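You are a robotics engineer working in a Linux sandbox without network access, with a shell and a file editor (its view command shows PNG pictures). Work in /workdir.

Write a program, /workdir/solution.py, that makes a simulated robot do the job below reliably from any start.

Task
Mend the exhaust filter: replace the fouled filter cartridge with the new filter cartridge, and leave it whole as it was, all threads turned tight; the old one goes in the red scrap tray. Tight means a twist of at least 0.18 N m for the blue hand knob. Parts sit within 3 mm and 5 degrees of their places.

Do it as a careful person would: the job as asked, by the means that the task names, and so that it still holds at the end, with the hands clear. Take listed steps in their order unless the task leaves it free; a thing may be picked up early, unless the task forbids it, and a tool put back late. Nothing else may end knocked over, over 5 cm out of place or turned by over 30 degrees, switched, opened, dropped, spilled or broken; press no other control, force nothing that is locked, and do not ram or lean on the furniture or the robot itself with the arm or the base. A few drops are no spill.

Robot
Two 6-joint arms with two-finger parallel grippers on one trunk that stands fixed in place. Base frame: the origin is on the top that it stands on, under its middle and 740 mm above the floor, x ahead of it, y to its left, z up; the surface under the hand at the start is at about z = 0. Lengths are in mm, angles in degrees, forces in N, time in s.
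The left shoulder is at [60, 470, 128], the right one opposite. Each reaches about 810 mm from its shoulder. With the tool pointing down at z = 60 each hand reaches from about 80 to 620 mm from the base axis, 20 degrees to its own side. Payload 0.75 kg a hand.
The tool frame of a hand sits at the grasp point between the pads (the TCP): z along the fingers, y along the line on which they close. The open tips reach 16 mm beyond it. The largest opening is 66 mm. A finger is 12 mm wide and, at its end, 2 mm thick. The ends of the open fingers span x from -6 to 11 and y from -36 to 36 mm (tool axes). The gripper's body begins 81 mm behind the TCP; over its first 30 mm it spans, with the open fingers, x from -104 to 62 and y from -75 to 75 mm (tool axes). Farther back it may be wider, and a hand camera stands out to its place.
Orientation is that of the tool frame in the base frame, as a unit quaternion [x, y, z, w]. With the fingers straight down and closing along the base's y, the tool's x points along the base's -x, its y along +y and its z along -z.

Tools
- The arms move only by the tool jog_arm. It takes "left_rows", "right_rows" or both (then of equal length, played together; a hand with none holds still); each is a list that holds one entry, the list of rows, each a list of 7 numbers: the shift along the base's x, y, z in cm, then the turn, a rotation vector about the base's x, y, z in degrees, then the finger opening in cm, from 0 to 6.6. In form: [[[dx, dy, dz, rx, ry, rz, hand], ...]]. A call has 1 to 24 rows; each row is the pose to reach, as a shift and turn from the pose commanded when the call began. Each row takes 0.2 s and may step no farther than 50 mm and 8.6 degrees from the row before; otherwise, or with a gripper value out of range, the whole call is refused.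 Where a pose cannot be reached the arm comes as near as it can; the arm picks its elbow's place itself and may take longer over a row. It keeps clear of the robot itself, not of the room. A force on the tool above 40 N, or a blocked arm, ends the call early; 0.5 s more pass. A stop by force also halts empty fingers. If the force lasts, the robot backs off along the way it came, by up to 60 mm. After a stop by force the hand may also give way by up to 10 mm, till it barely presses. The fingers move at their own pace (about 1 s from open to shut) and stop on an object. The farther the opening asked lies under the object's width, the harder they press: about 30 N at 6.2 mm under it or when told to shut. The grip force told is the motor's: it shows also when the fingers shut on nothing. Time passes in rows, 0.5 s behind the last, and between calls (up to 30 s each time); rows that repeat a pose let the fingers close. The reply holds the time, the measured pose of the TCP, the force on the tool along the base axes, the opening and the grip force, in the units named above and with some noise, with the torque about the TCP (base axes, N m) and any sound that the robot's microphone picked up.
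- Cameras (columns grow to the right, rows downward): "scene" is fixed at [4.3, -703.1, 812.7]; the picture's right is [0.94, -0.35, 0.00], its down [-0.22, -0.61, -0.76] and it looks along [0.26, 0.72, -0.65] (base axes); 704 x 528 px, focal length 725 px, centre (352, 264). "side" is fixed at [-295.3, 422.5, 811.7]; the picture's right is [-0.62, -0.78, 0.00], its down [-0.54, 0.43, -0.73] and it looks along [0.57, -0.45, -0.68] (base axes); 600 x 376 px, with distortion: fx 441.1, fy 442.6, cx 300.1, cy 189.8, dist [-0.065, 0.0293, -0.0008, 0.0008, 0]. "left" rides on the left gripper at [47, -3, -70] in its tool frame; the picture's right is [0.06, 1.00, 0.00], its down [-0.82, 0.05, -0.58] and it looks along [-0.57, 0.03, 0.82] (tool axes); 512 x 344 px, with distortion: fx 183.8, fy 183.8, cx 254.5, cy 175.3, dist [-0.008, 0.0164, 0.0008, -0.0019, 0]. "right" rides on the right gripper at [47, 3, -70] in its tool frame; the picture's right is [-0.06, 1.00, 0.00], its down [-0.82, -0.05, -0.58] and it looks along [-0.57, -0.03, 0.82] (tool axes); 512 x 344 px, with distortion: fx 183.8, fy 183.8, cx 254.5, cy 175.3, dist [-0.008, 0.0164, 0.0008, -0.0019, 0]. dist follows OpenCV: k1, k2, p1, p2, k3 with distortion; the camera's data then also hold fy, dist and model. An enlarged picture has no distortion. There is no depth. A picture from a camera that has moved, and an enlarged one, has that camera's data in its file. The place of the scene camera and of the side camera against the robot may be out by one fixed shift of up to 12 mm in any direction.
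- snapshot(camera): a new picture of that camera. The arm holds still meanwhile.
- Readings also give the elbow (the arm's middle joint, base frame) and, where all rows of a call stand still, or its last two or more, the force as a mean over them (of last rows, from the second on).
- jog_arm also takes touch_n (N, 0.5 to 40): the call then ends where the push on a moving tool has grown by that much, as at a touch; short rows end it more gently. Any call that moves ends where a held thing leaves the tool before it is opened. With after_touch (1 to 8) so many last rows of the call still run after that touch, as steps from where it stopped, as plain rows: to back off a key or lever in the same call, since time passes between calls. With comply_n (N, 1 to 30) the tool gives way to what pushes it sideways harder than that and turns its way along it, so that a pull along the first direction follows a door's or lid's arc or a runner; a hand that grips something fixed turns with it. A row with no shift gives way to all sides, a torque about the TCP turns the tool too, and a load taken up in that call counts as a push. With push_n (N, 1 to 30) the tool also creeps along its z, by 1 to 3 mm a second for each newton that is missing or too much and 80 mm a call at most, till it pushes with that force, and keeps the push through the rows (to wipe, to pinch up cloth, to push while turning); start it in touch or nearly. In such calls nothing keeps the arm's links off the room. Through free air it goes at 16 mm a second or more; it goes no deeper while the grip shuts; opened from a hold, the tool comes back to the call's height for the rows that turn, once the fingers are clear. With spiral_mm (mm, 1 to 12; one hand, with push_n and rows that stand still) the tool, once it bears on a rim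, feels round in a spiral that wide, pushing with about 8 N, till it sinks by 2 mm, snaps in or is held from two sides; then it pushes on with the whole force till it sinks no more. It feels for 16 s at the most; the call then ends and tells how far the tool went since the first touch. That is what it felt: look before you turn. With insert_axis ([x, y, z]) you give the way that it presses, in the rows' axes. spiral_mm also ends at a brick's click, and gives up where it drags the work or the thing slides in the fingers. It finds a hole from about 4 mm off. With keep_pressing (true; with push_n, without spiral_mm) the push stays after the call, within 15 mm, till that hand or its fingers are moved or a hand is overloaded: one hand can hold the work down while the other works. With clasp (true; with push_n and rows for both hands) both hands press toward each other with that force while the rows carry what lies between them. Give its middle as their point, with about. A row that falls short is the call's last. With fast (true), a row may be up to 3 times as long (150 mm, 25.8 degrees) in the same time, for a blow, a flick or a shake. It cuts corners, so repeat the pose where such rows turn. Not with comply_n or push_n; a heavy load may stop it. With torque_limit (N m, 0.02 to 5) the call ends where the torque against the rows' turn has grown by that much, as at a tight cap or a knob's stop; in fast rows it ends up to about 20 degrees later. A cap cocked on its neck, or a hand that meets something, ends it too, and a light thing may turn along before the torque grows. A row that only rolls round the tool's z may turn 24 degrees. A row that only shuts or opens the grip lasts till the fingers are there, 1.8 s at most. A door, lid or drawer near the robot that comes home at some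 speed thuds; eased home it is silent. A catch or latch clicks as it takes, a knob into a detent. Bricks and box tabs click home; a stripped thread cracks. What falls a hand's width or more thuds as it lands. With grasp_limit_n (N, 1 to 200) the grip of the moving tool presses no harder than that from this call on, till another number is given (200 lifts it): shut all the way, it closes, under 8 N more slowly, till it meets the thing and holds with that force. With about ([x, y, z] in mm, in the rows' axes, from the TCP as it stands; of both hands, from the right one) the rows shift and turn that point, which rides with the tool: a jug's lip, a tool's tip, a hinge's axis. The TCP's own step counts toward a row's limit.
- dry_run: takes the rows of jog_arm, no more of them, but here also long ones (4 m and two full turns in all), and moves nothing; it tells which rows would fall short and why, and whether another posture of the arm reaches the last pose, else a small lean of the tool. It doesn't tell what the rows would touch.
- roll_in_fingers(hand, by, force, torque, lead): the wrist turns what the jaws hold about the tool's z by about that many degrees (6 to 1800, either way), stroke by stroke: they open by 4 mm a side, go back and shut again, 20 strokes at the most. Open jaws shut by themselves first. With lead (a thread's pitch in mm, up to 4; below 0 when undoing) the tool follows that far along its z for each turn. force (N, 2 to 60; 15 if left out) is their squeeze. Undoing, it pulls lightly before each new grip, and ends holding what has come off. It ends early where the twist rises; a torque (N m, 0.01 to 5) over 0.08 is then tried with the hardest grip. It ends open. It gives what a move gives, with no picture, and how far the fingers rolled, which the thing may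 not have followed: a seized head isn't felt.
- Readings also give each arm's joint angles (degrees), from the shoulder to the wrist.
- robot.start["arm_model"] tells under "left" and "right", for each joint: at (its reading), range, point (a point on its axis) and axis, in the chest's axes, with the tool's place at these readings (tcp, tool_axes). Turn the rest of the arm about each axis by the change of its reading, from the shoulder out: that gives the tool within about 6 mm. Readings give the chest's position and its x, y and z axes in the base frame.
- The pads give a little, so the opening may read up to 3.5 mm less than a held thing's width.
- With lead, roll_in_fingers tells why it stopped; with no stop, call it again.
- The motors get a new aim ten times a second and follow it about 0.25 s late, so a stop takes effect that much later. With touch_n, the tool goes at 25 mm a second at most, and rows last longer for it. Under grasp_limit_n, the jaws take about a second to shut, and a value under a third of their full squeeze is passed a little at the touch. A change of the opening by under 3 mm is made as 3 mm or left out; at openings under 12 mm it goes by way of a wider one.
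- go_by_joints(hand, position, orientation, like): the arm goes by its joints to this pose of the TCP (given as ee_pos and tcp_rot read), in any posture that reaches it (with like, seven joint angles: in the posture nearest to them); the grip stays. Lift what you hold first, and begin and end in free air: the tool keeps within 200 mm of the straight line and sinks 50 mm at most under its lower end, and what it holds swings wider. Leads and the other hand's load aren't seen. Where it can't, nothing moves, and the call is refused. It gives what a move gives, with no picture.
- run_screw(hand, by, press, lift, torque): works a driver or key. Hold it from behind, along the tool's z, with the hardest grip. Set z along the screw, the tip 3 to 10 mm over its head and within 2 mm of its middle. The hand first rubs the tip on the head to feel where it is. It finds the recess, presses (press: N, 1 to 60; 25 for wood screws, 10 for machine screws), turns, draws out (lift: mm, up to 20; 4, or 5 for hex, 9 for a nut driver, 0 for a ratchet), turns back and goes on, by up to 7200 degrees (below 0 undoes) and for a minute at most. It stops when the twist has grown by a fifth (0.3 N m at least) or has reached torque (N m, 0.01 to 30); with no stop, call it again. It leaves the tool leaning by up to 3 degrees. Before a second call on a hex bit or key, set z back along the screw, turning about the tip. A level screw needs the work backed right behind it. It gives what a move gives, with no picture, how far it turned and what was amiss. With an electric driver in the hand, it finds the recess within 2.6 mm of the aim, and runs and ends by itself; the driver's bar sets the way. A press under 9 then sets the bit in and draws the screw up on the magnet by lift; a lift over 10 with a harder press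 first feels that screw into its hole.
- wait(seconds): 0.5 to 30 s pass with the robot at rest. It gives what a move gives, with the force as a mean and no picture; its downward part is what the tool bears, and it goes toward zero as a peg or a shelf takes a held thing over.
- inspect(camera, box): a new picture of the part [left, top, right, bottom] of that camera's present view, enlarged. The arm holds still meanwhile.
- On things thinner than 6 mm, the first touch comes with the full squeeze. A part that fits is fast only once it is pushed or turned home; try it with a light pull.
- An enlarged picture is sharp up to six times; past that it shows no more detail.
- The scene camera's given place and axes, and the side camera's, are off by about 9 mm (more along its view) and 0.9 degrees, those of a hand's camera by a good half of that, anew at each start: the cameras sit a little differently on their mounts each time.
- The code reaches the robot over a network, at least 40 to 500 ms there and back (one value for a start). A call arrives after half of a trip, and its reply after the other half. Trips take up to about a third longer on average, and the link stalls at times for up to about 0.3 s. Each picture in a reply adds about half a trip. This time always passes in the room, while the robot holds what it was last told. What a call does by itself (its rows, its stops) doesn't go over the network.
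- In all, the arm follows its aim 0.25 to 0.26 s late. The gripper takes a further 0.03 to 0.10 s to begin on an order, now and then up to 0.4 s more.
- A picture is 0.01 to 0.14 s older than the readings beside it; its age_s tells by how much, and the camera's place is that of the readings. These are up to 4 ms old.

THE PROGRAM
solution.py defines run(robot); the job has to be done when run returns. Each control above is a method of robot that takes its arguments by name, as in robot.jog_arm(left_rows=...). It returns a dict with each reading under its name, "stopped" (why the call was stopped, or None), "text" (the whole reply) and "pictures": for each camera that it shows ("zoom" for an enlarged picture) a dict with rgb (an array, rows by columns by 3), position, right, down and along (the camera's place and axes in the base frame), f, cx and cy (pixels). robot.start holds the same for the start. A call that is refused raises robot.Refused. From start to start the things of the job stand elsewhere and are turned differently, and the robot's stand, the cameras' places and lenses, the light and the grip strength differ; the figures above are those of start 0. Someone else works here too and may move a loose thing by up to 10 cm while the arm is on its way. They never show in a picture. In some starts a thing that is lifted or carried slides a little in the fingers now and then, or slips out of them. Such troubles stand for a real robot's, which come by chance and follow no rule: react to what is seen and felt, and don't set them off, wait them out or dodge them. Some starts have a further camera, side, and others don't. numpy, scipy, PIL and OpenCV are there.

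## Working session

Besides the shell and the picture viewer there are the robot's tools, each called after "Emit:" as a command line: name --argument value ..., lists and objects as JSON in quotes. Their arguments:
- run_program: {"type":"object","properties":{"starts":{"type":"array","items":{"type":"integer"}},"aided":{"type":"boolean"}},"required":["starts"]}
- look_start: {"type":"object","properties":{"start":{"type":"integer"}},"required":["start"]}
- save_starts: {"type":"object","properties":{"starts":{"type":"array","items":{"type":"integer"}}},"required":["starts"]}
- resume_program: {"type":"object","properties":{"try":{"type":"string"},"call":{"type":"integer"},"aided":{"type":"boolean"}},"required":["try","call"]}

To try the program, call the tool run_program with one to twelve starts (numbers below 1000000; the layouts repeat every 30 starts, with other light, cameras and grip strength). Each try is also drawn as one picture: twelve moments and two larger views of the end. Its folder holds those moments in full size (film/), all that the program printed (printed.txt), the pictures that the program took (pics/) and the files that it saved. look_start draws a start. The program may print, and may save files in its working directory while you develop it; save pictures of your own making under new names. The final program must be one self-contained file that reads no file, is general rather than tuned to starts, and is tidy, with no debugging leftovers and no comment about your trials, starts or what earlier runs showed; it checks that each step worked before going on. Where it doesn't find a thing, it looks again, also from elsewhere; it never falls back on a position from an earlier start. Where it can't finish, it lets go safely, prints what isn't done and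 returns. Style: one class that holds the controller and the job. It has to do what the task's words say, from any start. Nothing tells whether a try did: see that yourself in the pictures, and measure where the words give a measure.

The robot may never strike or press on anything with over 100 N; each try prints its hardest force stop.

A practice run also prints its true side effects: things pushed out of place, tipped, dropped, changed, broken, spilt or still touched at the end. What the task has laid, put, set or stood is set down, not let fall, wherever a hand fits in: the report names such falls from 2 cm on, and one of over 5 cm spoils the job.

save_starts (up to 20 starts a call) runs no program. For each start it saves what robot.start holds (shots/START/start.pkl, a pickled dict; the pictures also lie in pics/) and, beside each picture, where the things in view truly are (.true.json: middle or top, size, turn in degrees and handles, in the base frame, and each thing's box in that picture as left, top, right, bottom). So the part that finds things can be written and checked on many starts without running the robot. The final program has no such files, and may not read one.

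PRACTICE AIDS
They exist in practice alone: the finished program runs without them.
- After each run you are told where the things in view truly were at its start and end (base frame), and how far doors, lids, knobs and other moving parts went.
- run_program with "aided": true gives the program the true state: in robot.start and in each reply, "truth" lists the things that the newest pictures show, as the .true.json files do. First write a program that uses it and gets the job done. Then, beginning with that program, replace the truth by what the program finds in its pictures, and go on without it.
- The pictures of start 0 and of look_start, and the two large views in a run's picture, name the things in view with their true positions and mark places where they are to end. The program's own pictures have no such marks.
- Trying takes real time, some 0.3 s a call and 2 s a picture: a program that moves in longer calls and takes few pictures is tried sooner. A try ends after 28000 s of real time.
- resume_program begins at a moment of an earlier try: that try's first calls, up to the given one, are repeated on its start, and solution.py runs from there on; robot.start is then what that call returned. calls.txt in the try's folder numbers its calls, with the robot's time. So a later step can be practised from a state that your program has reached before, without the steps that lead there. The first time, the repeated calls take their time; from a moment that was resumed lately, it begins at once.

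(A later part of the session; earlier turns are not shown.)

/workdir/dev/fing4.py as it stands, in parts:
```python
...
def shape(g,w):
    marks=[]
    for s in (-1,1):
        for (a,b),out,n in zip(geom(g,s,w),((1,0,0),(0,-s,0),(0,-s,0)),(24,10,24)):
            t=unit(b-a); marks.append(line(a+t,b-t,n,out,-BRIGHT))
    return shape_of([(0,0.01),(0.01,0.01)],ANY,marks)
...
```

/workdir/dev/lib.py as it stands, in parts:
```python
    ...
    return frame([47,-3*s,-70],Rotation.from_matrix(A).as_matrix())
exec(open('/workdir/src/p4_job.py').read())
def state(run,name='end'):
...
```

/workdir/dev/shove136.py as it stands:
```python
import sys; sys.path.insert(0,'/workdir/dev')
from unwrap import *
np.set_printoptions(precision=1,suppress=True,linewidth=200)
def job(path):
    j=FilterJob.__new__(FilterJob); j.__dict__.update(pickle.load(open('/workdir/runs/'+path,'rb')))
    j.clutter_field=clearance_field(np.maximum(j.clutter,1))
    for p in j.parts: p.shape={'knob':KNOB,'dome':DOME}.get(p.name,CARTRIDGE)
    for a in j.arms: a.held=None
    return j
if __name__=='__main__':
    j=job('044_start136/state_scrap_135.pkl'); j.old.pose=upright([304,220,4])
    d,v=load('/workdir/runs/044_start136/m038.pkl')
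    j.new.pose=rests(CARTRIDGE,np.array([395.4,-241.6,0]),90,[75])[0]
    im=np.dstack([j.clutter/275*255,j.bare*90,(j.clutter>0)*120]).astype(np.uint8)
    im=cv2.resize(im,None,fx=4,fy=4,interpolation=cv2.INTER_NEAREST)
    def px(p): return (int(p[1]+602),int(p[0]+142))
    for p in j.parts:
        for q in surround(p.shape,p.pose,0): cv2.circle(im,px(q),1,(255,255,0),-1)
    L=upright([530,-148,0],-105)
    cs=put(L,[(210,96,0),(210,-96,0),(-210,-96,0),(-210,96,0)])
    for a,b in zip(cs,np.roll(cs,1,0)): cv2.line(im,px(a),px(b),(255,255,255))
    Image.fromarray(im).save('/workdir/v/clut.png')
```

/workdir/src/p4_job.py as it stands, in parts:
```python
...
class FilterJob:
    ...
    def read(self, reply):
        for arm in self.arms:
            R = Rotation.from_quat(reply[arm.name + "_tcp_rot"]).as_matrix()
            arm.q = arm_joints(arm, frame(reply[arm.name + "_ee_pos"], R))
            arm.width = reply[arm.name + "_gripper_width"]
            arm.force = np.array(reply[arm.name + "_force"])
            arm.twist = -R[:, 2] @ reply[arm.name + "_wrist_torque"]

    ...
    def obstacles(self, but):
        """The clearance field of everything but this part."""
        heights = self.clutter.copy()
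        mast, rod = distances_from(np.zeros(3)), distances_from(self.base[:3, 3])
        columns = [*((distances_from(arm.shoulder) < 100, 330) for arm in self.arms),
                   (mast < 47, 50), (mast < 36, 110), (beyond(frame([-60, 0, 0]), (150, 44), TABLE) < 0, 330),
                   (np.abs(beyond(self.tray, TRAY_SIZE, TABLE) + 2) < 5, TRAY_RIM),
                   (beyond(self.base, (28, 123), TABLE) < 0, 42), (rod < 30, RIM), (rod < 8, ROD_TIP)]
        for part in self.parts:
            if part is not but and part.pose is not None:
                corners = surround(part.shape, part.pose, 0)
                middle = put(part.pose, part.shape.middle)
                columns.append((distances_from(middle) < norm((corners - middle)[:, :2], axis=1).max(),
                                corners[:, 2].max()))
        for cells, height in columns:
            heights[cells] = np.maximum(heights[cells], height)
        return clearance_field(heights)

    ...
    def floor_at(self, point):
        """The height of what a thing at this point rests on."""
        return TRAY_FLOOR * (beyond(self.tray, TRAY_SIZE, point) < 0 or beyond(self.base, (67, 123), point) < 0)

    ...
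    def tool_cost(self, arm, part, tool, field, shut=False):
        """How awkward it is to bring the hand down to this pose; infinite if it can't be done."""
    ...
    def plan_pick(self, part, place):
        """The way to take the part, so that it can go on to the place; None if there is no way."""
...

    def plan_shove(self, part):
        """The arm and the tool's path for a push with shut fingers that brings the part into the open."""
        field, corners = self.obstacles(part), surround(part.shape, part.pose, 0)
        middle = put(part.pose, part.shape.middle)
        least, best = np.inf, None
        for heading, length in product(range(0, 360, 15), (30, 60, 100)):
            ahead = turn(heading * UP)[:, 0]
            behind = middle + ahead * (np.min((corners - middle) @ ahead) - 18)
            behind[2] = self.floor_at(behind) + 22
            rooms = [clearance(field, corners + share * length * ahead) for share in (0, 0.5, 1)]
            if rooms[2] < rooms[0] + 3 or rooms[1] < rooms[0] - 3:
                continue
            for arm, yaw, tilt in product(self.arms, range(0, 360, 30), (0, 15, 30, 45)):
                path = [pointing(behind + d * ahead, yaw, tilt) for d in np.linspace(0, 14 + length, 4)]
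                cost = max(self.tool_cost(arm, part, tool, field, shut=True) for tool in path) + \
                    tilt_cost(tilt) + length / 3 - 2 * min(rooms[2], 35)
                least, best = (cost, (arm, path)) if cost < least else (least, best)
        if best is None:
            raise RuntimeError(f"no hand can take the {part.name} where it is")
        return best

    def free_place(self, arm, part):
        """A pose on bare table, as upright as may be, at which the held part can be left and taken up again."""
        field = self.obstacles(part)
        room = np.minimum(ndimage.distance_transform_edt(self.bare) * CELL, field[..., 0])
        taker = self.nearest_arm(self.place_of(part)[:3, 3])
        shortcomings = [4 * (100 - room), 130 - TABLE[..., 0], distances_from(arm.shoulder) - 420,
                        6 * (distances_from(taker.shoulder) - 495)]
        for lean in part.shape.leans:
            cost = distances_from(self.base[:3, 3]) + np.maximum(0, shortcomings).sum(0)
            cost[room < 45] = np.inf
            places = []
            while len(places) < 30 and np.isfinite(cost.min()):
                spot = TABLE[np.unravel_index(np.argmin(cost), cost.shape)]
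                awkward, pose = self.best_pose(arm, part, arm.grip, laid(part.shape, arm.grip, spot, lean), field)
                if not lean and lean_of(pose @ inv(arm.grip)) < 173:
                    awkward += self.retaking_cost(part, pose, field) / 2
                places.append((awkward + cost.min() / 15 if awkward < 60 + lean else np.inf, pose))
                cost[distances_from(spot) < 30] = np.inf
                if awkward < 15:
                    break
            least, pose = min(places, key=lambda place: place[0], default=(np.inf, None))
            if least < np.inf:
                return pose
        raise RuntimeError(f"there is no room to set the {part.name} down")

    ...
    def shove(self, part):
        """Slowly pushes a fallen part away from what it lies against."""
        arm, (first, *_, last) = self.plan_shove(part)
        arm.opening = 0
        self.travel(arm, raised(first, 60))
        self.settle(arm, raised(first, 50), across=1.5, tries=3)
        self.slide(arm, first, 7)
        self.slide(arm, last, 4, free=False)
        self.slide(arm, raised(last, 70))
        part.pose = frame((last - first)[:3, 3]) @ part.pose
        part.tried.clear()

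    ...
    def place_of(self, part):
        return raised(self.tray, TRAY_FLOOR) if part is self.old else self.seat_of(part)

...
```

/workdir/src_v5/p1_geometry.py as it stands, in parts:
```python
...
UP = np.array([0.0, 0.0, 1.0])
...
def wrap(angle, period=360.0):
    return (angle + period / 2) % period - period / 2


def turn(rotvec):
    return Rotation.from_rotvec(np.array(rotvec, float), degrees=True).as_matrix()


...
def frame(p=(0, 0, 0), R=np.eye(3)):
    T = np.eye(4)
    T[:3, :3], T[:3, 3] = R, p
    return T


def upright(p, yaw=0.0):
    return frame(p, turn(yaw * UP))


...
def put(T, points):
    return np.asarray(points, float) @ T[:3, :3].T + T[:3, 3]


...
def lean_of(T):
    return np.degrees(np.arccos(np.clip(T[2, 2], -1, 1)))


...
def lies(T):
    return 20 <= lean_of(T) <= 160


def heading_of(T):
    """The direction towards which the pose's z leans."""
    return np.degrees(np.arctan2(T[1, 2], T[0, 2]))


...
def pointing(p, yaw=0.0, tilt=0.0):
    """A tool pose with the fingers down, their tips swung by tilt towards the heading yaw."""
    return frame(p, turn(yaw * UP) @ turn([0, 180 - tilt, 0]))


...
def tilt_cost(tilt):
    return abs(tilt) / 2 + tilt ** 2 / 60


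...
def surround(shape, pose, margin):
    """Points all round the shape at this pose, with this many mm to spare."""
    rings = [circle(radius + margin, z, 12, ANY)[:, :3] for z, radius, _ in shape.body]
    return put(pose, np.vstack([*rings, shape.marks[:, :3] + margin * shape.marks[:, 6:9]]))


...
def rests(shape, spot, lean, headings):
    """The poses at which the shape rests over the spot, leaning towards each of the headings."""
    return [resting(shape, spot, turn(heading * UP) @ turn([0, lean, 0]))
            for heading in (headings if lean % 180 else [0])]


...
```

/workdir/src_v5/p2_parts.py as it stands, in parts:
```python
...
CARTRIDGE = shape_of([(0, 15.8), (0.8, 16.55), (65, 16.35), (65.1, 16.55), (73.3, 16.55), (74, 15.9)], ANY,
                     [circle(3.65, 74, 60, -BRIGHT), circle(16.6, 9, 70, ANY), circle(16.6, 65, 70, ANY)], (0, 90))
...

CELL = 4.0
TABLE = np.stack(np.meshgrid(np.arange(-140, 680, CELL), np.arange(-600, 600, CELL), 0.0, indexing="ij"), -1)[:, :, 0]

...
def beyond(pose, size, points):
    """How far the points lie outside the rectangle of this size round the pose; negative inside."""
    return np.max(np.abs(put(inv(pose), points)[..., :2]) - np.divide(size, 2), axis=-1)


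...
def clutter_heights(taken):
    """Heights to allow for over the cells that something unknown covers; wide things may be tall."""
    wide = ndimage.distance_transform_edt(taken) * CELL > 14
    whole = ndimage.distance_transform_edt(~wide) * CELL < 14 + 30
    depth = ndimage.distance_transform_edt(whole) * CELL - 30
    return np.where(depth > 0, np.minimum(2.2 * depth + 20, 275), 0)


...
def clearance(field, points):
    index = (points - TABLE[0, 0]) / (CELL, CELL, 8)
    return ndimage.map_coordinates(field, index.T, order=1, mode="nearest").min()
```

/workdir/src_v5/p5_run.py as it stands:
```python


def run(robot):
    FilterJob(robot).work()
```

```bash
cd /workdir; python3 - <<'E'
def sub(path, old, new):
    s=open(path).read(); assert s.count(old)==1,(path,old,s.count(old)); open(path,'w').write(s.replace(old,new))
j='src/p4_job.py'
s=open(j).read()
a=s.index("    def plan_shove(self, part):"); b=s.index("    def free_place(self")
s=s[:a]+'''    def plan_shove(self, part, gap, height):
        """The arm and the tool's path for a push with shut fingers that brings the part into the open, or None.

        The fingertips set out from this far behind the part, and no lower than the height.
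        """
        field, corners = self.obstacles(part), surround(part.shape, part.pose, 0)
        middle = put(part.pose, part.shape.middle)
        least, best = np.inf, None
        for heading, length in product(range(0, 360, 15), (30, 60, 100)):
            ahead = turn(heading * UP)[:, 0]
            behind = middle + ahead * (np.min((corners - middle) @ ahead) - gap)
            behind[2] = max(height, self.floor_at(behind) + 8)
            rooms = [clearance(field, corners + share * length * ahead) for share in (0, 0.5, 1)]
            askew = lies(part.pose) and abs(wrap(heading - heading_of(part.pose), 180)) < 70
            if rooms[2] < rooms[0] + 3 or rooms[1] < rooms[0] - 3 or height and askew:
                continue
            for arm, yaw, tilt in product(self.arms, range(0, 360, 30), (0, 15, 30, 45)):
                path = [pointing(behind + d * ahead, yaw, tilt) @ frame([-4, 0, -16])
                        for d in np.linspace(0, 14 + length, 4)]
                cost = max(self.tool_cost(arm, part, tool, field, shut=True) for tool in path) + \\
                    tilt_cost(tilt) + length / 3 - 2 * min(rooms[2], 35)
                least, best = (cost, (arm, path)) if cost < least else (least, best)
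        return best

'''+s[b:]
open(j,'w').write(s)
sub(j,'''        """Slowly pushes a fallen part away from what it lies against."""
        arm, (first, *_, last) = self.plan_shove(part)
''','''        """Slowly pushes a fallen part away from what it lies against: from behind, or else by its shoulder."""
        top = surround(part.shape, part.pose, 0)[:, 2].max()
        plans = (self.plan_shove(part, gap, height) for gap, height in ((18, 0), (4, top - 5), (-1, top - 2.5)))
        plan = next(filter(None, plans), None)
        if plan is None:
            raise RuntimeError(f"no hand can take the {part.name} where it is")
        arm, (first, *_, last) = plan
''')
sub(j,"""        heights = self.clutter.copy()
""","""        heights = self.clutter.copy()
        if lies(but.pose):
            bed = upright(put(but.pose, but.shape.middle), heading_of(but.pose))
            heights = np.clip(SLOPE * beyond(bed, (but.shape.length, but.width), TABLE), 0, heights)
""")
p='src/p2_parts.py'
sub(p,"CELL = 4.0\n","CELL, SLOPE = 4.0, 2.2    # the size of a cell, and how steeply unknown things are taken to rise\n")
sub(p,"np.minimum(2.2 * depth + 20, 275)","np.minimum(SLOPE * depth + 20, 275)")
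E
./build.sh p5_run.py; cat > dev/rake.py <<'E'
import sys,time; sys.path.insert(0,'/workdir/dev')
from shove136 import *
j=job('044_start136/state_scrap_135.pkl'); j.old.pose=upright([304,220,4])
j.new.pose=rests(CARTRIDGE,np.array([395.4,-241.6,0]),90,[75])[0]
print('pick',j.plan_pick(j.new,j.place_of(j.new)))
for gap,h in ((18,0),(4,28),(-1,30.5)):
    t=time.process_time(); p=j.plan_shove(j.new,gap,h)
    print(gap,h,p and (p[0].name,put(p[1][0],[4,0,16]),put(p[1][-1],[4,0,16]),180-lean_of(p[1][0]),heading_of(p[1][0])),time.process_time()-t)
w=j.plan_pick(j.dome,j.place_of(j.dome)); print('dome',w and (w.arm.name,w.along,w.tilt,w.sway))
E
python3 dev/rake.py
```

```text
pick None
18 0 None 2.228168609
4 28 ('right', array([ 415.3, -246.9,   28. ]), array([ 305.2, -217.4,   28. ]), np.float64(30.0), np.float64(0.0)) 1.0628724800000002
-1 30.5 ('right', array([ 410.5, -245.6,   30.5]), array([ 300.3, -216.1,   30.5]), np.float64(30.0), np.float64(-30.00000000000003)) 1.0117120699999997
dome ('right', np.float64(32.0), -36, np.float64(-18.8))
```

```bash
cd /workdir; ls; ls src dev; cat build.sh; wc -l src/*.py solution.py; ls runs | tail -30
```

```text
L
__pycache__
build.sh
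dev
log.txt
pics
runs
shots
solution.py
src
src_v1
src_v2
src_v3
src_v4
src_v5
start0
tab.py
v
dev:
a1.py
a2.py
a3.py
base0.py
c.txt
clut.py
cover.py
cover2.py
e1.py
e2.py
e3.py
e4.py
e5.py
e6.py
e7.py
ed.py
ends.py
fing.pkl
fing.py
fing2.py
fing3.py
fing4.py
fing5.py
fingX.pkl
g1.py
g2.pkl
g2.py
g3.py
g4.py
grips.py
h1.py
h2.py
h3.py
h4.py
h5.py
h6.py
held.py
held_3.py
held_4.py
i1.py
i2.py
i3.py
j1.py
j2.py
j3.py
k1.py
k10.py
k11.py
k12.py
k13.py
k14.py
k15.py
k2.py
k3.py
k4.py
k5.py
k6.py
k7.py
k8.py
k9.py
kin.py
label.py
lib.py
lib_v5.py
mont.py
rake.py
raw.py
s136.py
shapes.py
shove136.py
solution_run042.py
stats.py
summ.py
sv.py
t47.py
t5.py
unwrap.py
unwrap2.py
vision.py
vz.py

src:
d1.py
p1_geometry.py
p2_parts.py
p4_job.py
p5_run.py
r1.py
r2.py
r3.py
r4.py
r5.py
r6.py
r7.py
r8.py
r9.py
t1.py
t2.py
#!/bin/bash
cd /workdir/src; cat p1_geometry.py p2_parts.py p4_job.py "$@" > ../solution.py
[ "$1" = d1.py ] && sed -i 's/weight=weighted @ J)/weight=weighted @ J, points=edges.rows[:, :3], good=good)/' ../solution.py
python3 -m py_compile ../solution.py
   142 src/d1.py
   434 src/p1_geometry.py
   178 src/p2_parts.py
  1071 src/p4_job.py
     4 src/p5_run.py
     9 src/r1.py
    28 src/r2.py
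    37 src/r3.py
    50 src/r4.py
    24 src/r5.py
    17 src/r6.py
    49 src/r7.py
    35 src/r8.py
    28 src/r9.py
    87 src/t1.py
    86 src/t2.py
  1687 solution.py
  3966 total
041_start117
041_start118
042_start119
042_start120
042_start121
042_start122
042_start123
042_start124
042_start125
042_start126
042_start127
042_start128
042_start129
042_start130
043_start119
043_start121
043_start124
043_start126
043_start128
043_start130
044_start131
044_start132
044_start133
044_start134
044_start135
044_start136
044_start137
044_start138
045_start136
046_start136
```

```bash
cd /workdir; cat src/p4_job.py
```

```text
# ------------------------------------------------------------------ the job

PLAY = np.array([0.1, 0.68, 0.42, 0.18, 0.18, 0.15])    # how far each joint's aim leads before it moves
OFFSET_SPREAD = np.array([1.5, 1.5, 1.5, 2.0, 2.0, 2.0])
MOUNT_SPREAD, SEEN_MOUNT_SPREAD = np.array([4.0, 4.0, 4.0, 0.4, 0.4, 0.4]), np.full(6, 0.4)
OPEN, STROKE = 66.0, 320.0
TRAVEL_HEIGHT, HIGH = 210.0, 305.0    # of the tool: over the filter, and over everything on the table
TWIST_NEEDED, TWIST_AIM = 0.18, 0.36    # N m
SURE = 0.72    # merit of a fit that needs no rival
SHIFTS = [0 * UP] * 2 + [turn(angle * UP)[:, 0] * size    # aims to try, in turn, for a part that goes onto the rod
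                         for size in (1.2, 2.4) for angle in (0, 120, 240, 180, 300, 60)]


class FilterJob:
    """Steers both arms by their hand cameras and changes the cartridge."""

    def __init__(self, robot):
        self.robot = robot
        self.arms = [self.make_arm("left", 1), self.make_arm("right", -1)]
        self.knob = self.make_part("knob", KNOB, seat=KNOB_SEAT, hold=23, balance=18.5, width=34)
        self.dome = self.make_part("dome", DOME, seat=SEAT, hold=64, balance=60, width=47)
        self.old = self.make_part("fouled cartridge", CARTRIDGE, seat=SEAT, hold=60, balance=55, width=32)
        self.new = self.make_part("new cartridge", CARTRIDGE, seat=SEAT, hold=60, balance=55, width=32)
        self.parts = [self.knob, self.dome, self.old, self.new]
        self.base = self.tray = self.facing = None
        self.dome_fitted = self.tight = False
        self.sightings = []
        self.bare = np.zeros(TABLE.shape[:2], bool)
        self.clutter = np.zeros(TABLE.shape[:2])
        self.clutter_field = clearance_field(self.clutter + 1)

    def make_arm(self, name, side):
        start = self.robot.start
        model = start["arm_model"][name]
        points = np.array([*(model["point"][i] for i in (1, 3, 5)), model["tcp"]])
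        return Record(name=name, side=side, shoulder=points[0] + start["chest position"],
                      links=norm(np.diff(points, axis=0), axis=1), offsets=np.zeros(6), sag=np.zeros(6),
                      mount_spread=MOUNT_SPREAD, home=pointing([230, 400 * side, HIGH]), opening=OPEN, held=None)

    @staticmethod
    def make_part(name, shape, seat, hold, balance, width):
        """seat is the height of the part's place. The fingers take it at hold above its foot if it stands,
        else at balance; width is their opening round it, and gape the opening with which they come to it."""
        return Record(name=name, shape=shape, seat=seat, hold=hold, balance=balance, width=width,
                      gape=min(width + 20, OPEN), pose=None, tried=[])

    # -------------------------------------------------------------- moving

    def wake(self):
        """Learns where the arms stand and where their cameras are said to sit."""
        self.read(self.robot.wait(seconds=0.5))
        for arm in self.arms:
            arm.command = arm_pose(arm, arm.q)
            arm.lens = view_of(self.robot.snapshot(camera=arm.name)["pictures"][arm.name])
            arm.mount = arm.prior_mount = arm.nominal_mount = inv(arm.command) @ arm.lens.pose

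    def read(self, reply):
        for arm in self.arms:
            R = Rotation.from_quat(reply[arm.name + "_tcp_rot"]).as_matrix()
            arm.q = arm_joints(arm, frame(reply[arm.name + "_ee_pos"], R))
            arm.width = reply[arm.name + "_gripper_width"]
            arm.force = np.array(reply[arm.name + "_force"])
            arm.twist = -R[:, 2] @ reply[arm.name + "_wrist_torque"]

    @staticmethod
    def tool(arm):
        """Where the tool truly is."""
        return arm_pose(arm, arm.q + arm.offsets)

    def send(self, arm, moves, end, **options):
        """Runs rows of (shift, turn) that end at this pose; False if the call was stopped on the way."""
        rows = [[*shift / 10, *rotvec, arm.opening / 10] for shift, rotvec in moves]
        reply = self.robot.jog_arm(**{arm.name + "_rows": [np.round(rows, 4).tolist()]}, **options)
        self.read(reply)
        stopped = reply["stopped"] or ""
        short = f"{arm.name} hand out of reach" in reply["text"]
        arm.command = arm_pose(arm, arm.q) if stopped else arm_pose(arm, arm.q + arm.sag) if short else end
        if arm.held and "left the tool" in stopped:
            raise LookupError(f"the {arm.held.name} has slipped")
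        return not stopped and not short

    def jog(self, arm, aims):
        """Sends the motors through these poses, with more between any that lie too far apart."""
        poses = []
        for last, aim in zip([arm.command, *aims], aims):
            way = change_to(last, aim)
            count = int(max(norm(way[:3]) / 48, norm(way[3:]) / 8.4)) + 1
            poses += [nudged(last, way * (i + 1) / count) for i in range(count)]
        for chunk in np.array_split(poses, -(-len(poses) // 24)):
            back = inv(arm.command[:3, :3])
            moves = [((T - arm.command)[:3, 3], turn_of(T[:3, :3] @ back)) for T in chunk]
            if not self.send(arm, moves, chunk[-1]):
                return False
        return True

    def roll(self, arm, angle, pace=22, **options):
        """Turns the last joint alone, by up to pace degrees a row."""
        angles = np.linspace(0, angle, int(np.ceil(abs(angle) / pace)) + 1)[1:]
        moves = [(np.zeros(3), a * arm.command[:3, 2]) for a in angles]
        return self.send(arm, moves, arm.command @ upright((0, 0, 0), angle), **options)

    def set_fingers(self, arm, opening):
        arm.opening = opening
        self.jog(arm, [arm.command] * 2)

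    def follow(self, arm, path, free=True):
        """Takes the tool through these poses, each joint's aim leading by its play.

        What the aims still lead by at the end of a move through free air is put down to sag.
        """
        slack = np.clip((arm_joints(arm, arm.command) - arm.q - arm.sag) / PLAY, -1, 1)
        q, aims = arm.q, []
        for goal in [arm_joints(arm, T) - arm.offsets for T in path]:
            slack = np.clip(slack + (goal - q) / 0.06, -1, 1)
            aims.append(arm_pose(arm, np.clip(goal + arm.sag + slack * PLAY, *JOINT_RANGE)))
            q = goal
        done = self.jog(arm, aims)
        if done and free:
            lead = arm_joints(arm, arm.command) - arm.q
            arm.sag = np.clip(np.clip(arm.sag, lead - PLAY, lead + PLAY), -3, 3)
        return done

    def slide(self, arm, goal, pace=14, free=True):
        """Moves the tool straight to the goal, by up to pace mm a row."""
        begin = self.tool(arm)
        way = change_to(begin, goal)
        shares = eased(max(norm(way[:3]) / pace, norm(way[3:]) / 5))
        return self.follow(arm, [nudged(begin, share * way) for share in shares], free)

    def settle(self, arm, goal, point=(0, 0, 0), across=1.0, along=2.5, tries=6):
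        """Moves to the goal and corrects till this point of the tool frame is near enough, or the tool is held up."""
        self.slide(arm, goal)
        for _ in range(tries):
            miss = change_to(goal, self.tool(arm), point)
            if norm(miss[:2]) < across and abs(miss[2]) < along and norm(miss[3:5]) < max(0.7, across / 2):
                return True
            if miss[2] > 12:
                break
            short = arm_joints(arm, goal) - arm.offsets - arm.q
            begun = arm.q
            self.slide(arm, goal)
            stuck = (np.abs(arm.q - begun) < 0.4 * np.abs(short)) & (np.abs(short) > 0.12)
            arm.sag = arm.sag + 0.6 * stuck * np.clip(short, -0.5, 0.5)
        return False

    def press(self, arm, goal, depth, pace=4):
        """Aims this far below the goal (above it, if negative); by how much the tool falls short."""
        aim = raised(goal, -depth)
        self.slide(arm, aim, pace, free=False)
        return abs(self.tool(arm)[2, 3] - aim[2, 3])

    def ease(self, arm):
        """Takes the strain off the arm where it stands."""
        self.jog(arm, [arm_pose(arm, arm.q + arm.sag)] * 2)

    def travel(self, arm, goal):
        """Moves up, over everything on the table, and down to the goal."""
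        self.rest(self.arms[arm is self.arms[0]])
        self.swing(arm, goal)

    def swing(self, arm, goal):
        for least in (self.safe_height(arm), HIGH):
            height = next((z for z in np.arange(least, HIGH, 24) if self.clears(self.arc(arm, goal, z))), HIGH)
            if self.tool(arm)[2, 3] < height - 12:
                self.slide(arm, raised(self.tool(arm), height - self.tool(arm)[2, 3]), 20)
            if self.follow(arm, self.arc(arm, goal, height)):
                if goal[2, 3] < height:
                    self.slide(arm, goal, 20)
                return
        raise RuntimeError(f"the {arm.name} arm's way is blocked")

    def arc(self, arm, goal, height):
        """The way that the joints take the tool to over the goal, no lower than the height."""
        begin, end = (raised(T, max(0, height - spare - T[2, 3])) for T, spare in ((self.tool(arm), 12), (goal, 0)))
        first, last = arm_joints(arm, begin), arm_joints(arm, end)
        samples = [arm_pose(arm, q) for q in np.linspace(first, last, 9)]
        steps = np.array([change_to(a, b) for a, b in zip(samples, samples[1:])])
        length = 8 * max(norm(steps[:, :3], axis=1).max() / 30, norm(steps[:, 3:], axis=1).max() / 6.5)
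        path = [(arm_pose(arm, first + s * (last - first)), begin[2, 3] + s * (end[2, 3] - begin[2, 3]))
                for s in eased(length)]
        return [raised(T, max(0, z - T[2, 3])) for T, z in path]

    def clears(self, path):
        points = np.vstack([hand_points(OPEN), [0, 0, 65]])
        return all(clearance(self.clutter_field, put(T, points)) > 8 for T in path)

    @staticmethod
    def hang(arm):
        """How far above its foot the held part is gripped."""
        return inv(arm.grip)[2, 3]

    def safe_height(self, arm):
        return max(TRAVEL_HEIGHT, ROD_TIP + 16 + max(arm.held.hold, self.hang(arm))) if arm.held else TRAVEL_HEIGHT

    def rest(self, arm):
        if norm((self.tool(arm) - arm.home)[:3, 3]) > 50:
            self.swing(arm, arm.home)

    def go_home(self, arm):
        """Rests the arm and gives its motors an absolute aim, so that later rows count from a known pose."""
        self.rest(arm)
        with suppress(self.robot.Refused):
            self.read(self.robot.go_by_joints(
                hand=arm.name, position=arm.home[:3, 3].tolist(), like=self.robot.start[arm.name + "_joint angles"],
                orientation=Rotation.from_matrix(arm.home[:3, :3]).as_quat().tolist()))
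            arm.command = arm.home

    # -------------------------------------------------------------- looking

    def look(self, arm, points=None):
        """A picture from the arm's camera, enlarged round these points if any are given."""
        if points is None:
            view = view_of(self.robot.snapshot(camera=arm.name)["pictures"][arm.name])
        else:
            arm.lens.pose = self.tool(arm) @ arm.mount
            pixels, size = project(arm.lens, points), arm.lens.size
            box = size * np.clip(np.max(np.ptp(pixels, axis=0) / size), 1 / 5, 1)
            corner = np.clip((pixels.min(0) + pixels.max(0) - box) / 2, 0, size - box)
            reply = self.robot.inspect(camera=arm.name, box=np.rint([*corner, *corner + box]).astype(int).tolist())
            view = view_of(reply["pictures"]["zoom"])
        view.arm, view.q = arm, arm_joints(arm, view.pose @ inv(arm.nominal_mount))
        arm.q = view.q
        view.pose = self.camera_of(view)
        if not arm.held:
            for side in (-1, 1):
                blank(view, put(self.tool(arm), finger_corners(side, arm.width, 6)))
        return view

    @staticmethod
    def camera_of(view):
        return arm_pose(view.arm, view.q + view.arm.offsets) @ view.arm.mount

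    def pose_of(self, part):
        holder = next((arm for arm in self.arms if arm.held is part), None)
        return self.tool(holder) @ holder.grip if holder else part.pose

    def hiders(self, subject):
        """The (shape, pose) pairs that may stand between a camera and the subject."""
        known = [(part.shape, self.pose_of(part)) for part in self.parts
                 if part is not subject and part.pose is not None]
        return known + [(CUP, self.base)] if self.base is not None else known

    def sight(self, arm, part, span=10):
        """Looks at a part where it is thought to be; its fitted pose, or None if it isn't there."""
        prior, others = self.pose_of(part), self.hiders(part)
        if self.on_rod(prior) and part is not self.knob:
            others.append((BASE, self.base))
        view = self.look(arm, surround(part.shape, prior, span + 3))
        steady = arm.held is not part and lean_of(prior) < 10
        spread = (4, 4, 3, 1, 1, 20) if steady else (3, 3, 4, 3, 3, 20)
        choices = [[raised(prior, rise) for rise in (-4, 0, 4)]]
        if arm.held is part:
            tool = self.tool(arm)
            swings = [tool @ frame(R=turn([0, swing, 0])) @ inv(tool) for swing in range(-24, 25, 8)]
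            slides = np.arange(-15, max(16, part.shape.length + 14 - self.hang(arm)), 4)
            choices.append([swing @ raised(prior, -slide) for slide in slides for swing in swings])
        for priors in choices:
            seen = match(view, part.shape, turned(part.shape, priors), span, spread, others)
            if part is not arm.held and part is not self.old and not self.on_rod(prior):
                seen = right_way_round(view, part.shape, seen, spread, others)
            if seen.support * min(1, 0.5 + seen.shown) > 0.5:
                return seen.pose
        return None

    def sight_loose(self, arm, part, spot):
        """Looks closely at a spot of the table for the part, resting in any way; the merit and pose of the best fit."""
        shape = part.shape
        view = self.look(arm, surround(shape, upright(spot), 12 + shape.length / 2))
        best, pose = 0.0, None
        for lean, first in [(lean, first) for lean in shape.leans for first in ((0, 180) if lean % 180 else (0,))]:
            priors = turned(shape, rests(shape, spot, lean, np.arange(first, first + 180, 600 / shape.length)))
            span, sway = (14 + shape.length / 4, 6) if lean % 180 else (16, 1)
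            seen = match(view, shape, priors, span, (4, 4, 3, sway, sway, 20), self.hiders(part))
            merit = seen.support * min(1, seen.shown / 0.8) - abs(lowest(shape, seen.pose) - 1) / 50
            alike = shape is not CARTRIDGE or is_brown(view, seen.pose) == (part is self.old)
            if merit > best and alike and self.has_room(put(seen.pose, shape.middle) * (1, 1, 0)):
                best, pose = merit, seen.pose
            if lean == 0 and best > SURE:
                break
        return best, pose

    def sight_around(self, arm, part, spot):
        """Looks over the table round the spot; the part's pose if it is there, else None."""
< truncated lines 286-736 >
...   raise LookupError(f"the {part.name} is not between the fingers")
        arm.held, arm.grip = part, inv(self.tool(arm)) @ part.pose

    def lift(self, arm):
        """Lifts the held part; one that slides too far in the fingers to come clear of the rod is put back."""
        part, tool = arm.held, self.tool(arm)
        self.slide(arm, raised(tool, self.safe_height(arm) - tool[2, 3]), 9, free=False)
        self.check_grip(arm)
        if self.on_rod(self.pose_of(part)) and self.pose_of(part)[2, 3] < ROD_TIP + 1:
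            self.press(arm, tool, -65, pace=7)
            self.lower(arm, tool, range(-60, 6, 5))
            self.release(arm)
            raise LookupError(f"the {part.name} has slid in the fingers")

    def lower(self, arm, tool, depths):
        """Aims at these depths below the tool pose in turn, till the held part bears on something."""
        free = arm.force[2]
        for depth in depths:
            if self.press(arm, tool, depth) > 4 or arm.force[2] > free + 11:
                break

    def check_grip(self, arm):
        """Sees how the held part sits in the fingers."""
        part = arm.held
        if arm.width < part.width - 8:
            raise LookupError(f"the {part.name} has slipped")
        seen = self.sight(arm, part, span=7)
        if seen is not None:
            arm.grip = inv(self.tool(arm)) @ seen @ upright((0, 0, 0), -yaw_of(inv(self.pose_of(part)) @ seen))

    def release(self, arm):
        """Lets go of the held part and draws the hand back over it."""
        part = arm.held
        self.ease(arm)
        part.pose, arm.held = self.pose_of(part), None
        self.set_fingers(arm, part.gape)
        top = surround(part.shape, part.pose, 0)[:, 2].max()
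        self.slide(arm, raised(self.tool(arm), top + 55 - self.tool(arm)[2, 3]))

    def set_down(self, arm, place):
        """Puts the held part at the place and lets go once it rests there; False if something is in the way."""
        part = arm.held
        self.travel(arm, raised(place, 50) @ inv(arm.grip))
        self.check_grip(arm)
        tool = place @ inv(arm.grip)
        self.settle(arm, raised(tool, 45), across=4, along=4, tries=2)
        free = arm.force[2]
        if self.press(arm, tool, -10, pace=7) > 10 or arm.force[2] > free + 14:
            self.lift(arm)
            return False
        self.lower(arm, tool, (2, 6, 10))
        self.release(arm)
        part.pose = frame([*part.pose[:2, 3], place[2, 3]], place[:3, :3])
        self.take_in(arm, part)
        return True

    def set_aside(self, arm):
        for _ in range(4):
            place = self.free_place(arm, arm.held)
            if self.set_down(arm, place):
                return
            self.bare &= distances_from(place[:3, 3]) > 50
        raise RuntimeError(f"the {arm.held.name} could not be set down")

    def scrap(self, arm):
        """Stands the held part in the scrap tray, in its middle if that is free."""
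        part = arm.held
        for x in (0, 0, 30, -30):
            self.find_tray()
            place = self.tray @ frame([x, 0, TRAY_FLOOR])
            if self.set_down(arm, self.best_pose(arm, part, arm.grip, place, self.obstacles(part))[1]):
                return self.find_tray()
        raise RuntimeError(f"the {part.name} could not be set down in the tray")

    def in_tray(self, part):
        middle = put(part.pose, part.shape.middle)
        return beyond(self.tray, TRAY_SIZE, middle) < -10 and lowest(part.shape, part.pose) < 14

    def seated(self, part):
        pose = self.pose_of(part)
        return self.on_rod(pose) and pose[2, 3] < part.seat + 3.5

    def seat_of(self, part):
        return raised(self.base, part.seat)

    def place_of(self, part):
        return raised(self.tray, TRAY_FLOOR) if part is self.old else self.seat_of(part)

    def sight_base(self, arm):
        """How the filter's base lies as this arm sees it from where it is now."""
        view = self.look(arm, surround(BASE, self.base, 10))
        seen = match(view, BASE, [self.base], 6, (2, 2, 2, 0.5, 0.5, 1), self.hiders(None))
        return seen.pose if seen.support > 0.5 else self.base

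    def line_up(self, arm):
        """Holds the part just over the rod; gives the pose at which it would be seated."""
        part = arm.held
        seat = self.best_pose(arm, part, arm.grip, self.seat_of(part), None)[1]
        over = raised(seat, ROD_TIP + 12 - part.seat) @ inv(arm.grip)
        aside = max((frame(over[:3, 1] * step) @ over for step in (-45, 45)), key=lambda T: reach_margin(arm, T))
        self.travel(arm, aside)
        seat = self.sight_base(arm) @ inv(self.base) @ seat
        self.check_grip(arm)
        sunk = ROD_TIP + 12 - self.pose_of(part)[2, 3]
        if sunk > 7:
            self.slide(arm, raised(self.tool(arm), sunk))
        self.slide(arm, raised(seat, ROD_TIP + 12 - part.seat) @ inv(arm.grip))
        self.check_grip(arm)
        self.settle(arm, raised(seat, ROD_TIP + 7 - part.seat) @ inv(arm.grip), arm.grip[:3, 3], 1.0, 3)
        return seat

    def thread(self, arm):
        """Lowers the held cartridge or dome over the rod onto its seat."""
        part = arm.held
        seat = self.line_up(arm)
        length = part.shape.length
        before = raised(seat, ROD_TIP - length + 13 - part.seat)
        self.slide(arm, before @ inv(arm.grip), 6, free=False)
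        for shift in SHIFTS:
            self.check_grip(arm)
            self.settle(arm, frame(shift) @ before @ inv(arm.grip), put(arm.grip, length * UP), 0.7, 3)
            self.press(arm, frame(shift) @ seat @ inv(arm.grip), 0.01 if part is self.dome else -16)
            if self.pose_of(part)[2, 3] < ROD_TIP - length - 3:
                self.press(arm, seat @ inv(arm.grip), 5)
                self.check_grip(arm)
                if self.seated(part):
                    self.release(arm)
                    return self.take_in(arm, part)
            self.slide(arm, before @ inv(arm.grip), 6, free=False)
        raise RuntimeError(f"the {part.name} would not go onto the rod")

    def turn_dome(self, arm):
        """Turns the seated dome till its label faces as it did; False if that can't be made sure of."""
        for _ in range(7):
            facing = self.sight_label(arm)
            if facing is None or self.facing is None:
                break
            askew = np.clip(wrap(facing - self.facing), -120, 120)
            if abs(askew) < 2:
                return True
            self.take(self.dome, Record(arm=arm, along=self.dome.hold, yaw=askew / 2, tilt=0, sway=0))
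            self.roll(arm, askew, 10)
            self.release(arm)
            self.take_in(arm, self.dome)
        return False

    # -------------------------------------------------------------- the knob

    def knob_tool(self, arm, pose, roll):
        """The tool pose that holds the knob at its pose, at this angle of the last joint."""
        q = arm_joints(arm, pointing(put(pose, self.knob.hold * UP)))
        return arm_pose(arm, [*q[:5], roll])

    def comes_off(self, arm):
        """Pulls lightly at the held knob; True if it is seen to rise with the hand."""
        tool = self.tool(arm)
        for pull in (8, 13, 18):
            self.press(arm, tool, -pull)
            rise = self.tool(arm)[2, 3] - tool[2, 3]
            if rise > 5 or arm.force[2] < -13:
                break
        if rise > 2:
            self.check_grip(arm)
            if self.pose_of(self.knob)[2, 3] > THREAD_TOP + 1.8:
                return True
        self.ease(arm)
        return False

    def take_knob(self, arm, roll):
        """Takes a fresh hold of the knob on the rod, with the last joint at this angle."""
        arm.opening = self.knob.gape
        if arm.held:
            arm.held = None
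            self.set_fingers(arm, self.knob.gape)
            self.roll(arm, roll - arm.q[5] - arm.offsets[5])
        else:
            self.travel(arm, raised(self.knob_tool(arm, self.knob.pose, roll), 40))
        self.settle(arm, self.knob_tool(arm, self.knob.pose, roll), across=1.2, along=2, tries=4)
        self.grasp(arm, self.knob)

    def turn_knob(self, arm, angle, pace=22, **options):
        """Turns the held knob clockwise by this angle and keeps count of its height."""
        begun = arm.q[5]
        done = self.roll(arm, angle, pace, **options)
        self.knob.pose = raised(self.knob.pose, (begun - arm.q[5]) * PITCH / 360)
        return done

    def unscrew(self):
        """Turns the knob off the rod and lifts it; gives the arm."""
        arm = self.nearest_arm(self.base[:3, 3])
        for _ in range(16):
            self.take_knob(arm, STROKE / 2)
            self.turn_knob(arm, -STROKE)
            if self.knob.pose[2, 3] > KNOB_SEAT + 3 and self.comes_off(arm):
                self.lift(arm)
                return arm
        raise RuntimeError("the knob would not come off")

    def start_thread(self, arm):
        """Sets the held knob on the rod and turns it till the thread holds it."""
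        for shift in SHIFTS:
            seat = frame(shift) @ self.line_up(arm)
            tool = raised(seat, THREAD_TOP - KNOB_SEAT) @ inv(arm.grip)
            self.settle(arm, raised(tool, 8), arm.grip[:3, 3], 0.7, 2)
            self.press(arm, tool, 5)
            self.roll(arm, STROKE, 15)
            self.ease(arm)
            if not self.comes_off(arm):
                self.knob.pose = raised(self.base, THREAD_TOP - PITCH * STROKE / 360)
                return
        raise RuntimeError("the knob's thread would not take")

    def screw(self, arm):
        """Starts the held knob on the rod, runs it down and tightens it."""
        self.start_thread(arm)
        while self.knob.pose[2, 3] > KNOB_SEAT + 1.8 * PITCH:
            self.take_knob(arm, -STROKE / 2)
            self.turn_knob(arm, STROKE)
        self.tighten(arm)

    def run_down(self, arm, running):
        """Turns the held knob slowly for one stroke and notes the twists; True once it bears on the dome."""
        while arm.q[5] < 100:
            if not self.turn_knob(arm, 60, 4, torque_limit=0.12) or running and arm.twist > np.median(running) + 0.15:
                return True
            running.append(arm.twist)
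        return False

    def tighten(self, arm):
        """Turns the knob on the rod till the twist, less what it took running free, is well over the need."""
        running = []
        for _ in range(12):
            self.take_knob(arm, -STROKE / 2)
            if self.knob.pose[2, 3] > KNOB_SEAT + 4:
                self.press(arm, self.tool(arm), 4)
            if not self.run_down(arm, running):
                continue
            free, twist = np.median(running or [0.1]), 0.0
            for _ in range(16):
                if twist < TWIST_AIM and arm.q[5] < 165:
                    self.turn_knob(arm, 3, 3)
                    twist = max(twist, arm.twist - free)
            off_dome = put(self.tool(arm), hand_points(arm.width)[:4])[:, 2].min() > KNOB_SEAT + 2
            if twist > TWIST_NEEDED + 0.08 and off_dome:
                self.release(arm)
                self.take_in(arm, self.knob)
                self.tight = True
                return
        raise RuntimeError("the knob would not come tight")

    # -------------------------------------------------------------- the job

    def recover(self, part):
        """After a slip or a miss: frees the hands and finds the part again."""
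        for arm in self.arms:
            if arm.held:
                part.pose, arm.held = self.pose_of(part), None
                self.set_fingers(arm, part.gape)
            arm.opening = OPEN
        self.locate(part)

    def carry(self, part, finish):
        """Takes the part and has finish put it in its place; if the hold doesn't suit that, it is set aside."""
        place = self.place_of(part)
        arm = self.pick(part, place)
        firm = stands(part.pose) and self.hang(arm) < part.hold + 18
        if firm and self.best_pose(arm, part, arm.grip, place, None)[0] < np.inf:
            finish(arm)
        else:
            self.set_aside(arm)

    def persist(self, part, step, done):
        """Repeats a step with this part till it is done, finding the part again whenever it is lost."""
        for _ in range(20):
            try:
                step()
            except LookupError:
                self.recover(part)
            if done(part):
                return
        raise RuntimeError(f"the {part.name} could not be brought to its place")

    def refit_dome(self):
        if self.seated(self.dome):
            if not self.turn_dome(self.nearest_arm(self.base[:3, 3])):
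                print("Not done: turn the dome till its label faces as it did.")
            self.dome_fitted = self.seated(self.dome)
        else:
            self.carry(self.dome, self.thread)

    def refit_knob(self):
        if self.on_rod(self.knob.pose):
            self.tighten(self.nearest_arm(self.base[:3, 3]))
        else:
            self.carry(self.knob, self.screw)

    def steps(self):
        """The job in its order: what to do, with which part, how, and how to tell that it is done."""
        knob, dome, old, new = self.parts

        def off(part):
            return not self.on_rod(part.pose)

        return [
            ("take the knob off", knob, lambda: self.set_aside(self.unscrew()), off),
            ("take the dome off", dome, lambda: self.set_aside(self.pick(dome, None)), off),
            ("put the fouled cartridge in the tray", old, lambda: self.carry(old, self.scrap), self.in_tray),
            ("fit the new cartridge", new, lambda: self.carry(new, self.thread), self.seated),
            ("fit the dome", dome, self.refit_dome, lambda _: self.dome_fitted),
            ("screw the knob tight", knob, self.refit_knob, lambda _: self.tight)]

    def withdraw(self):
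        """Sets down whatever a hand still holds and takes both hands clear."""
        for arm in self.arms:
            with suppress(LookupError, RuntimeError, self.robot.Refused):
                if arm.held is self.knob and self.on_rod(self.knob.pose) and self.pose_of(self.knob)[2, 3] < ROD_TIP:
                    self.release(arm)
                elif arm.held:
                    self.set_aside(arm)
            with suppress(LookupError, RuntimeError, self.robot.Refused):
                self.rest(arm)

    def work(self):
        todo = self.steps()
        self.wake()
        try:
            for arm in self.arms:
                self.go_home(arm)
            self.survey()
            while todo:
                self.persist(*todo[0][1:])
                del todo[0]
            print("The cartridge is changed and the knob is tight.")
        except (RuntimeError, self.robot.Refused) as trouble:
            print(f"Stopped because {trouble}. Not done: {', '.join(step[0] for step in todo)}.")
        self.withdraw()
```

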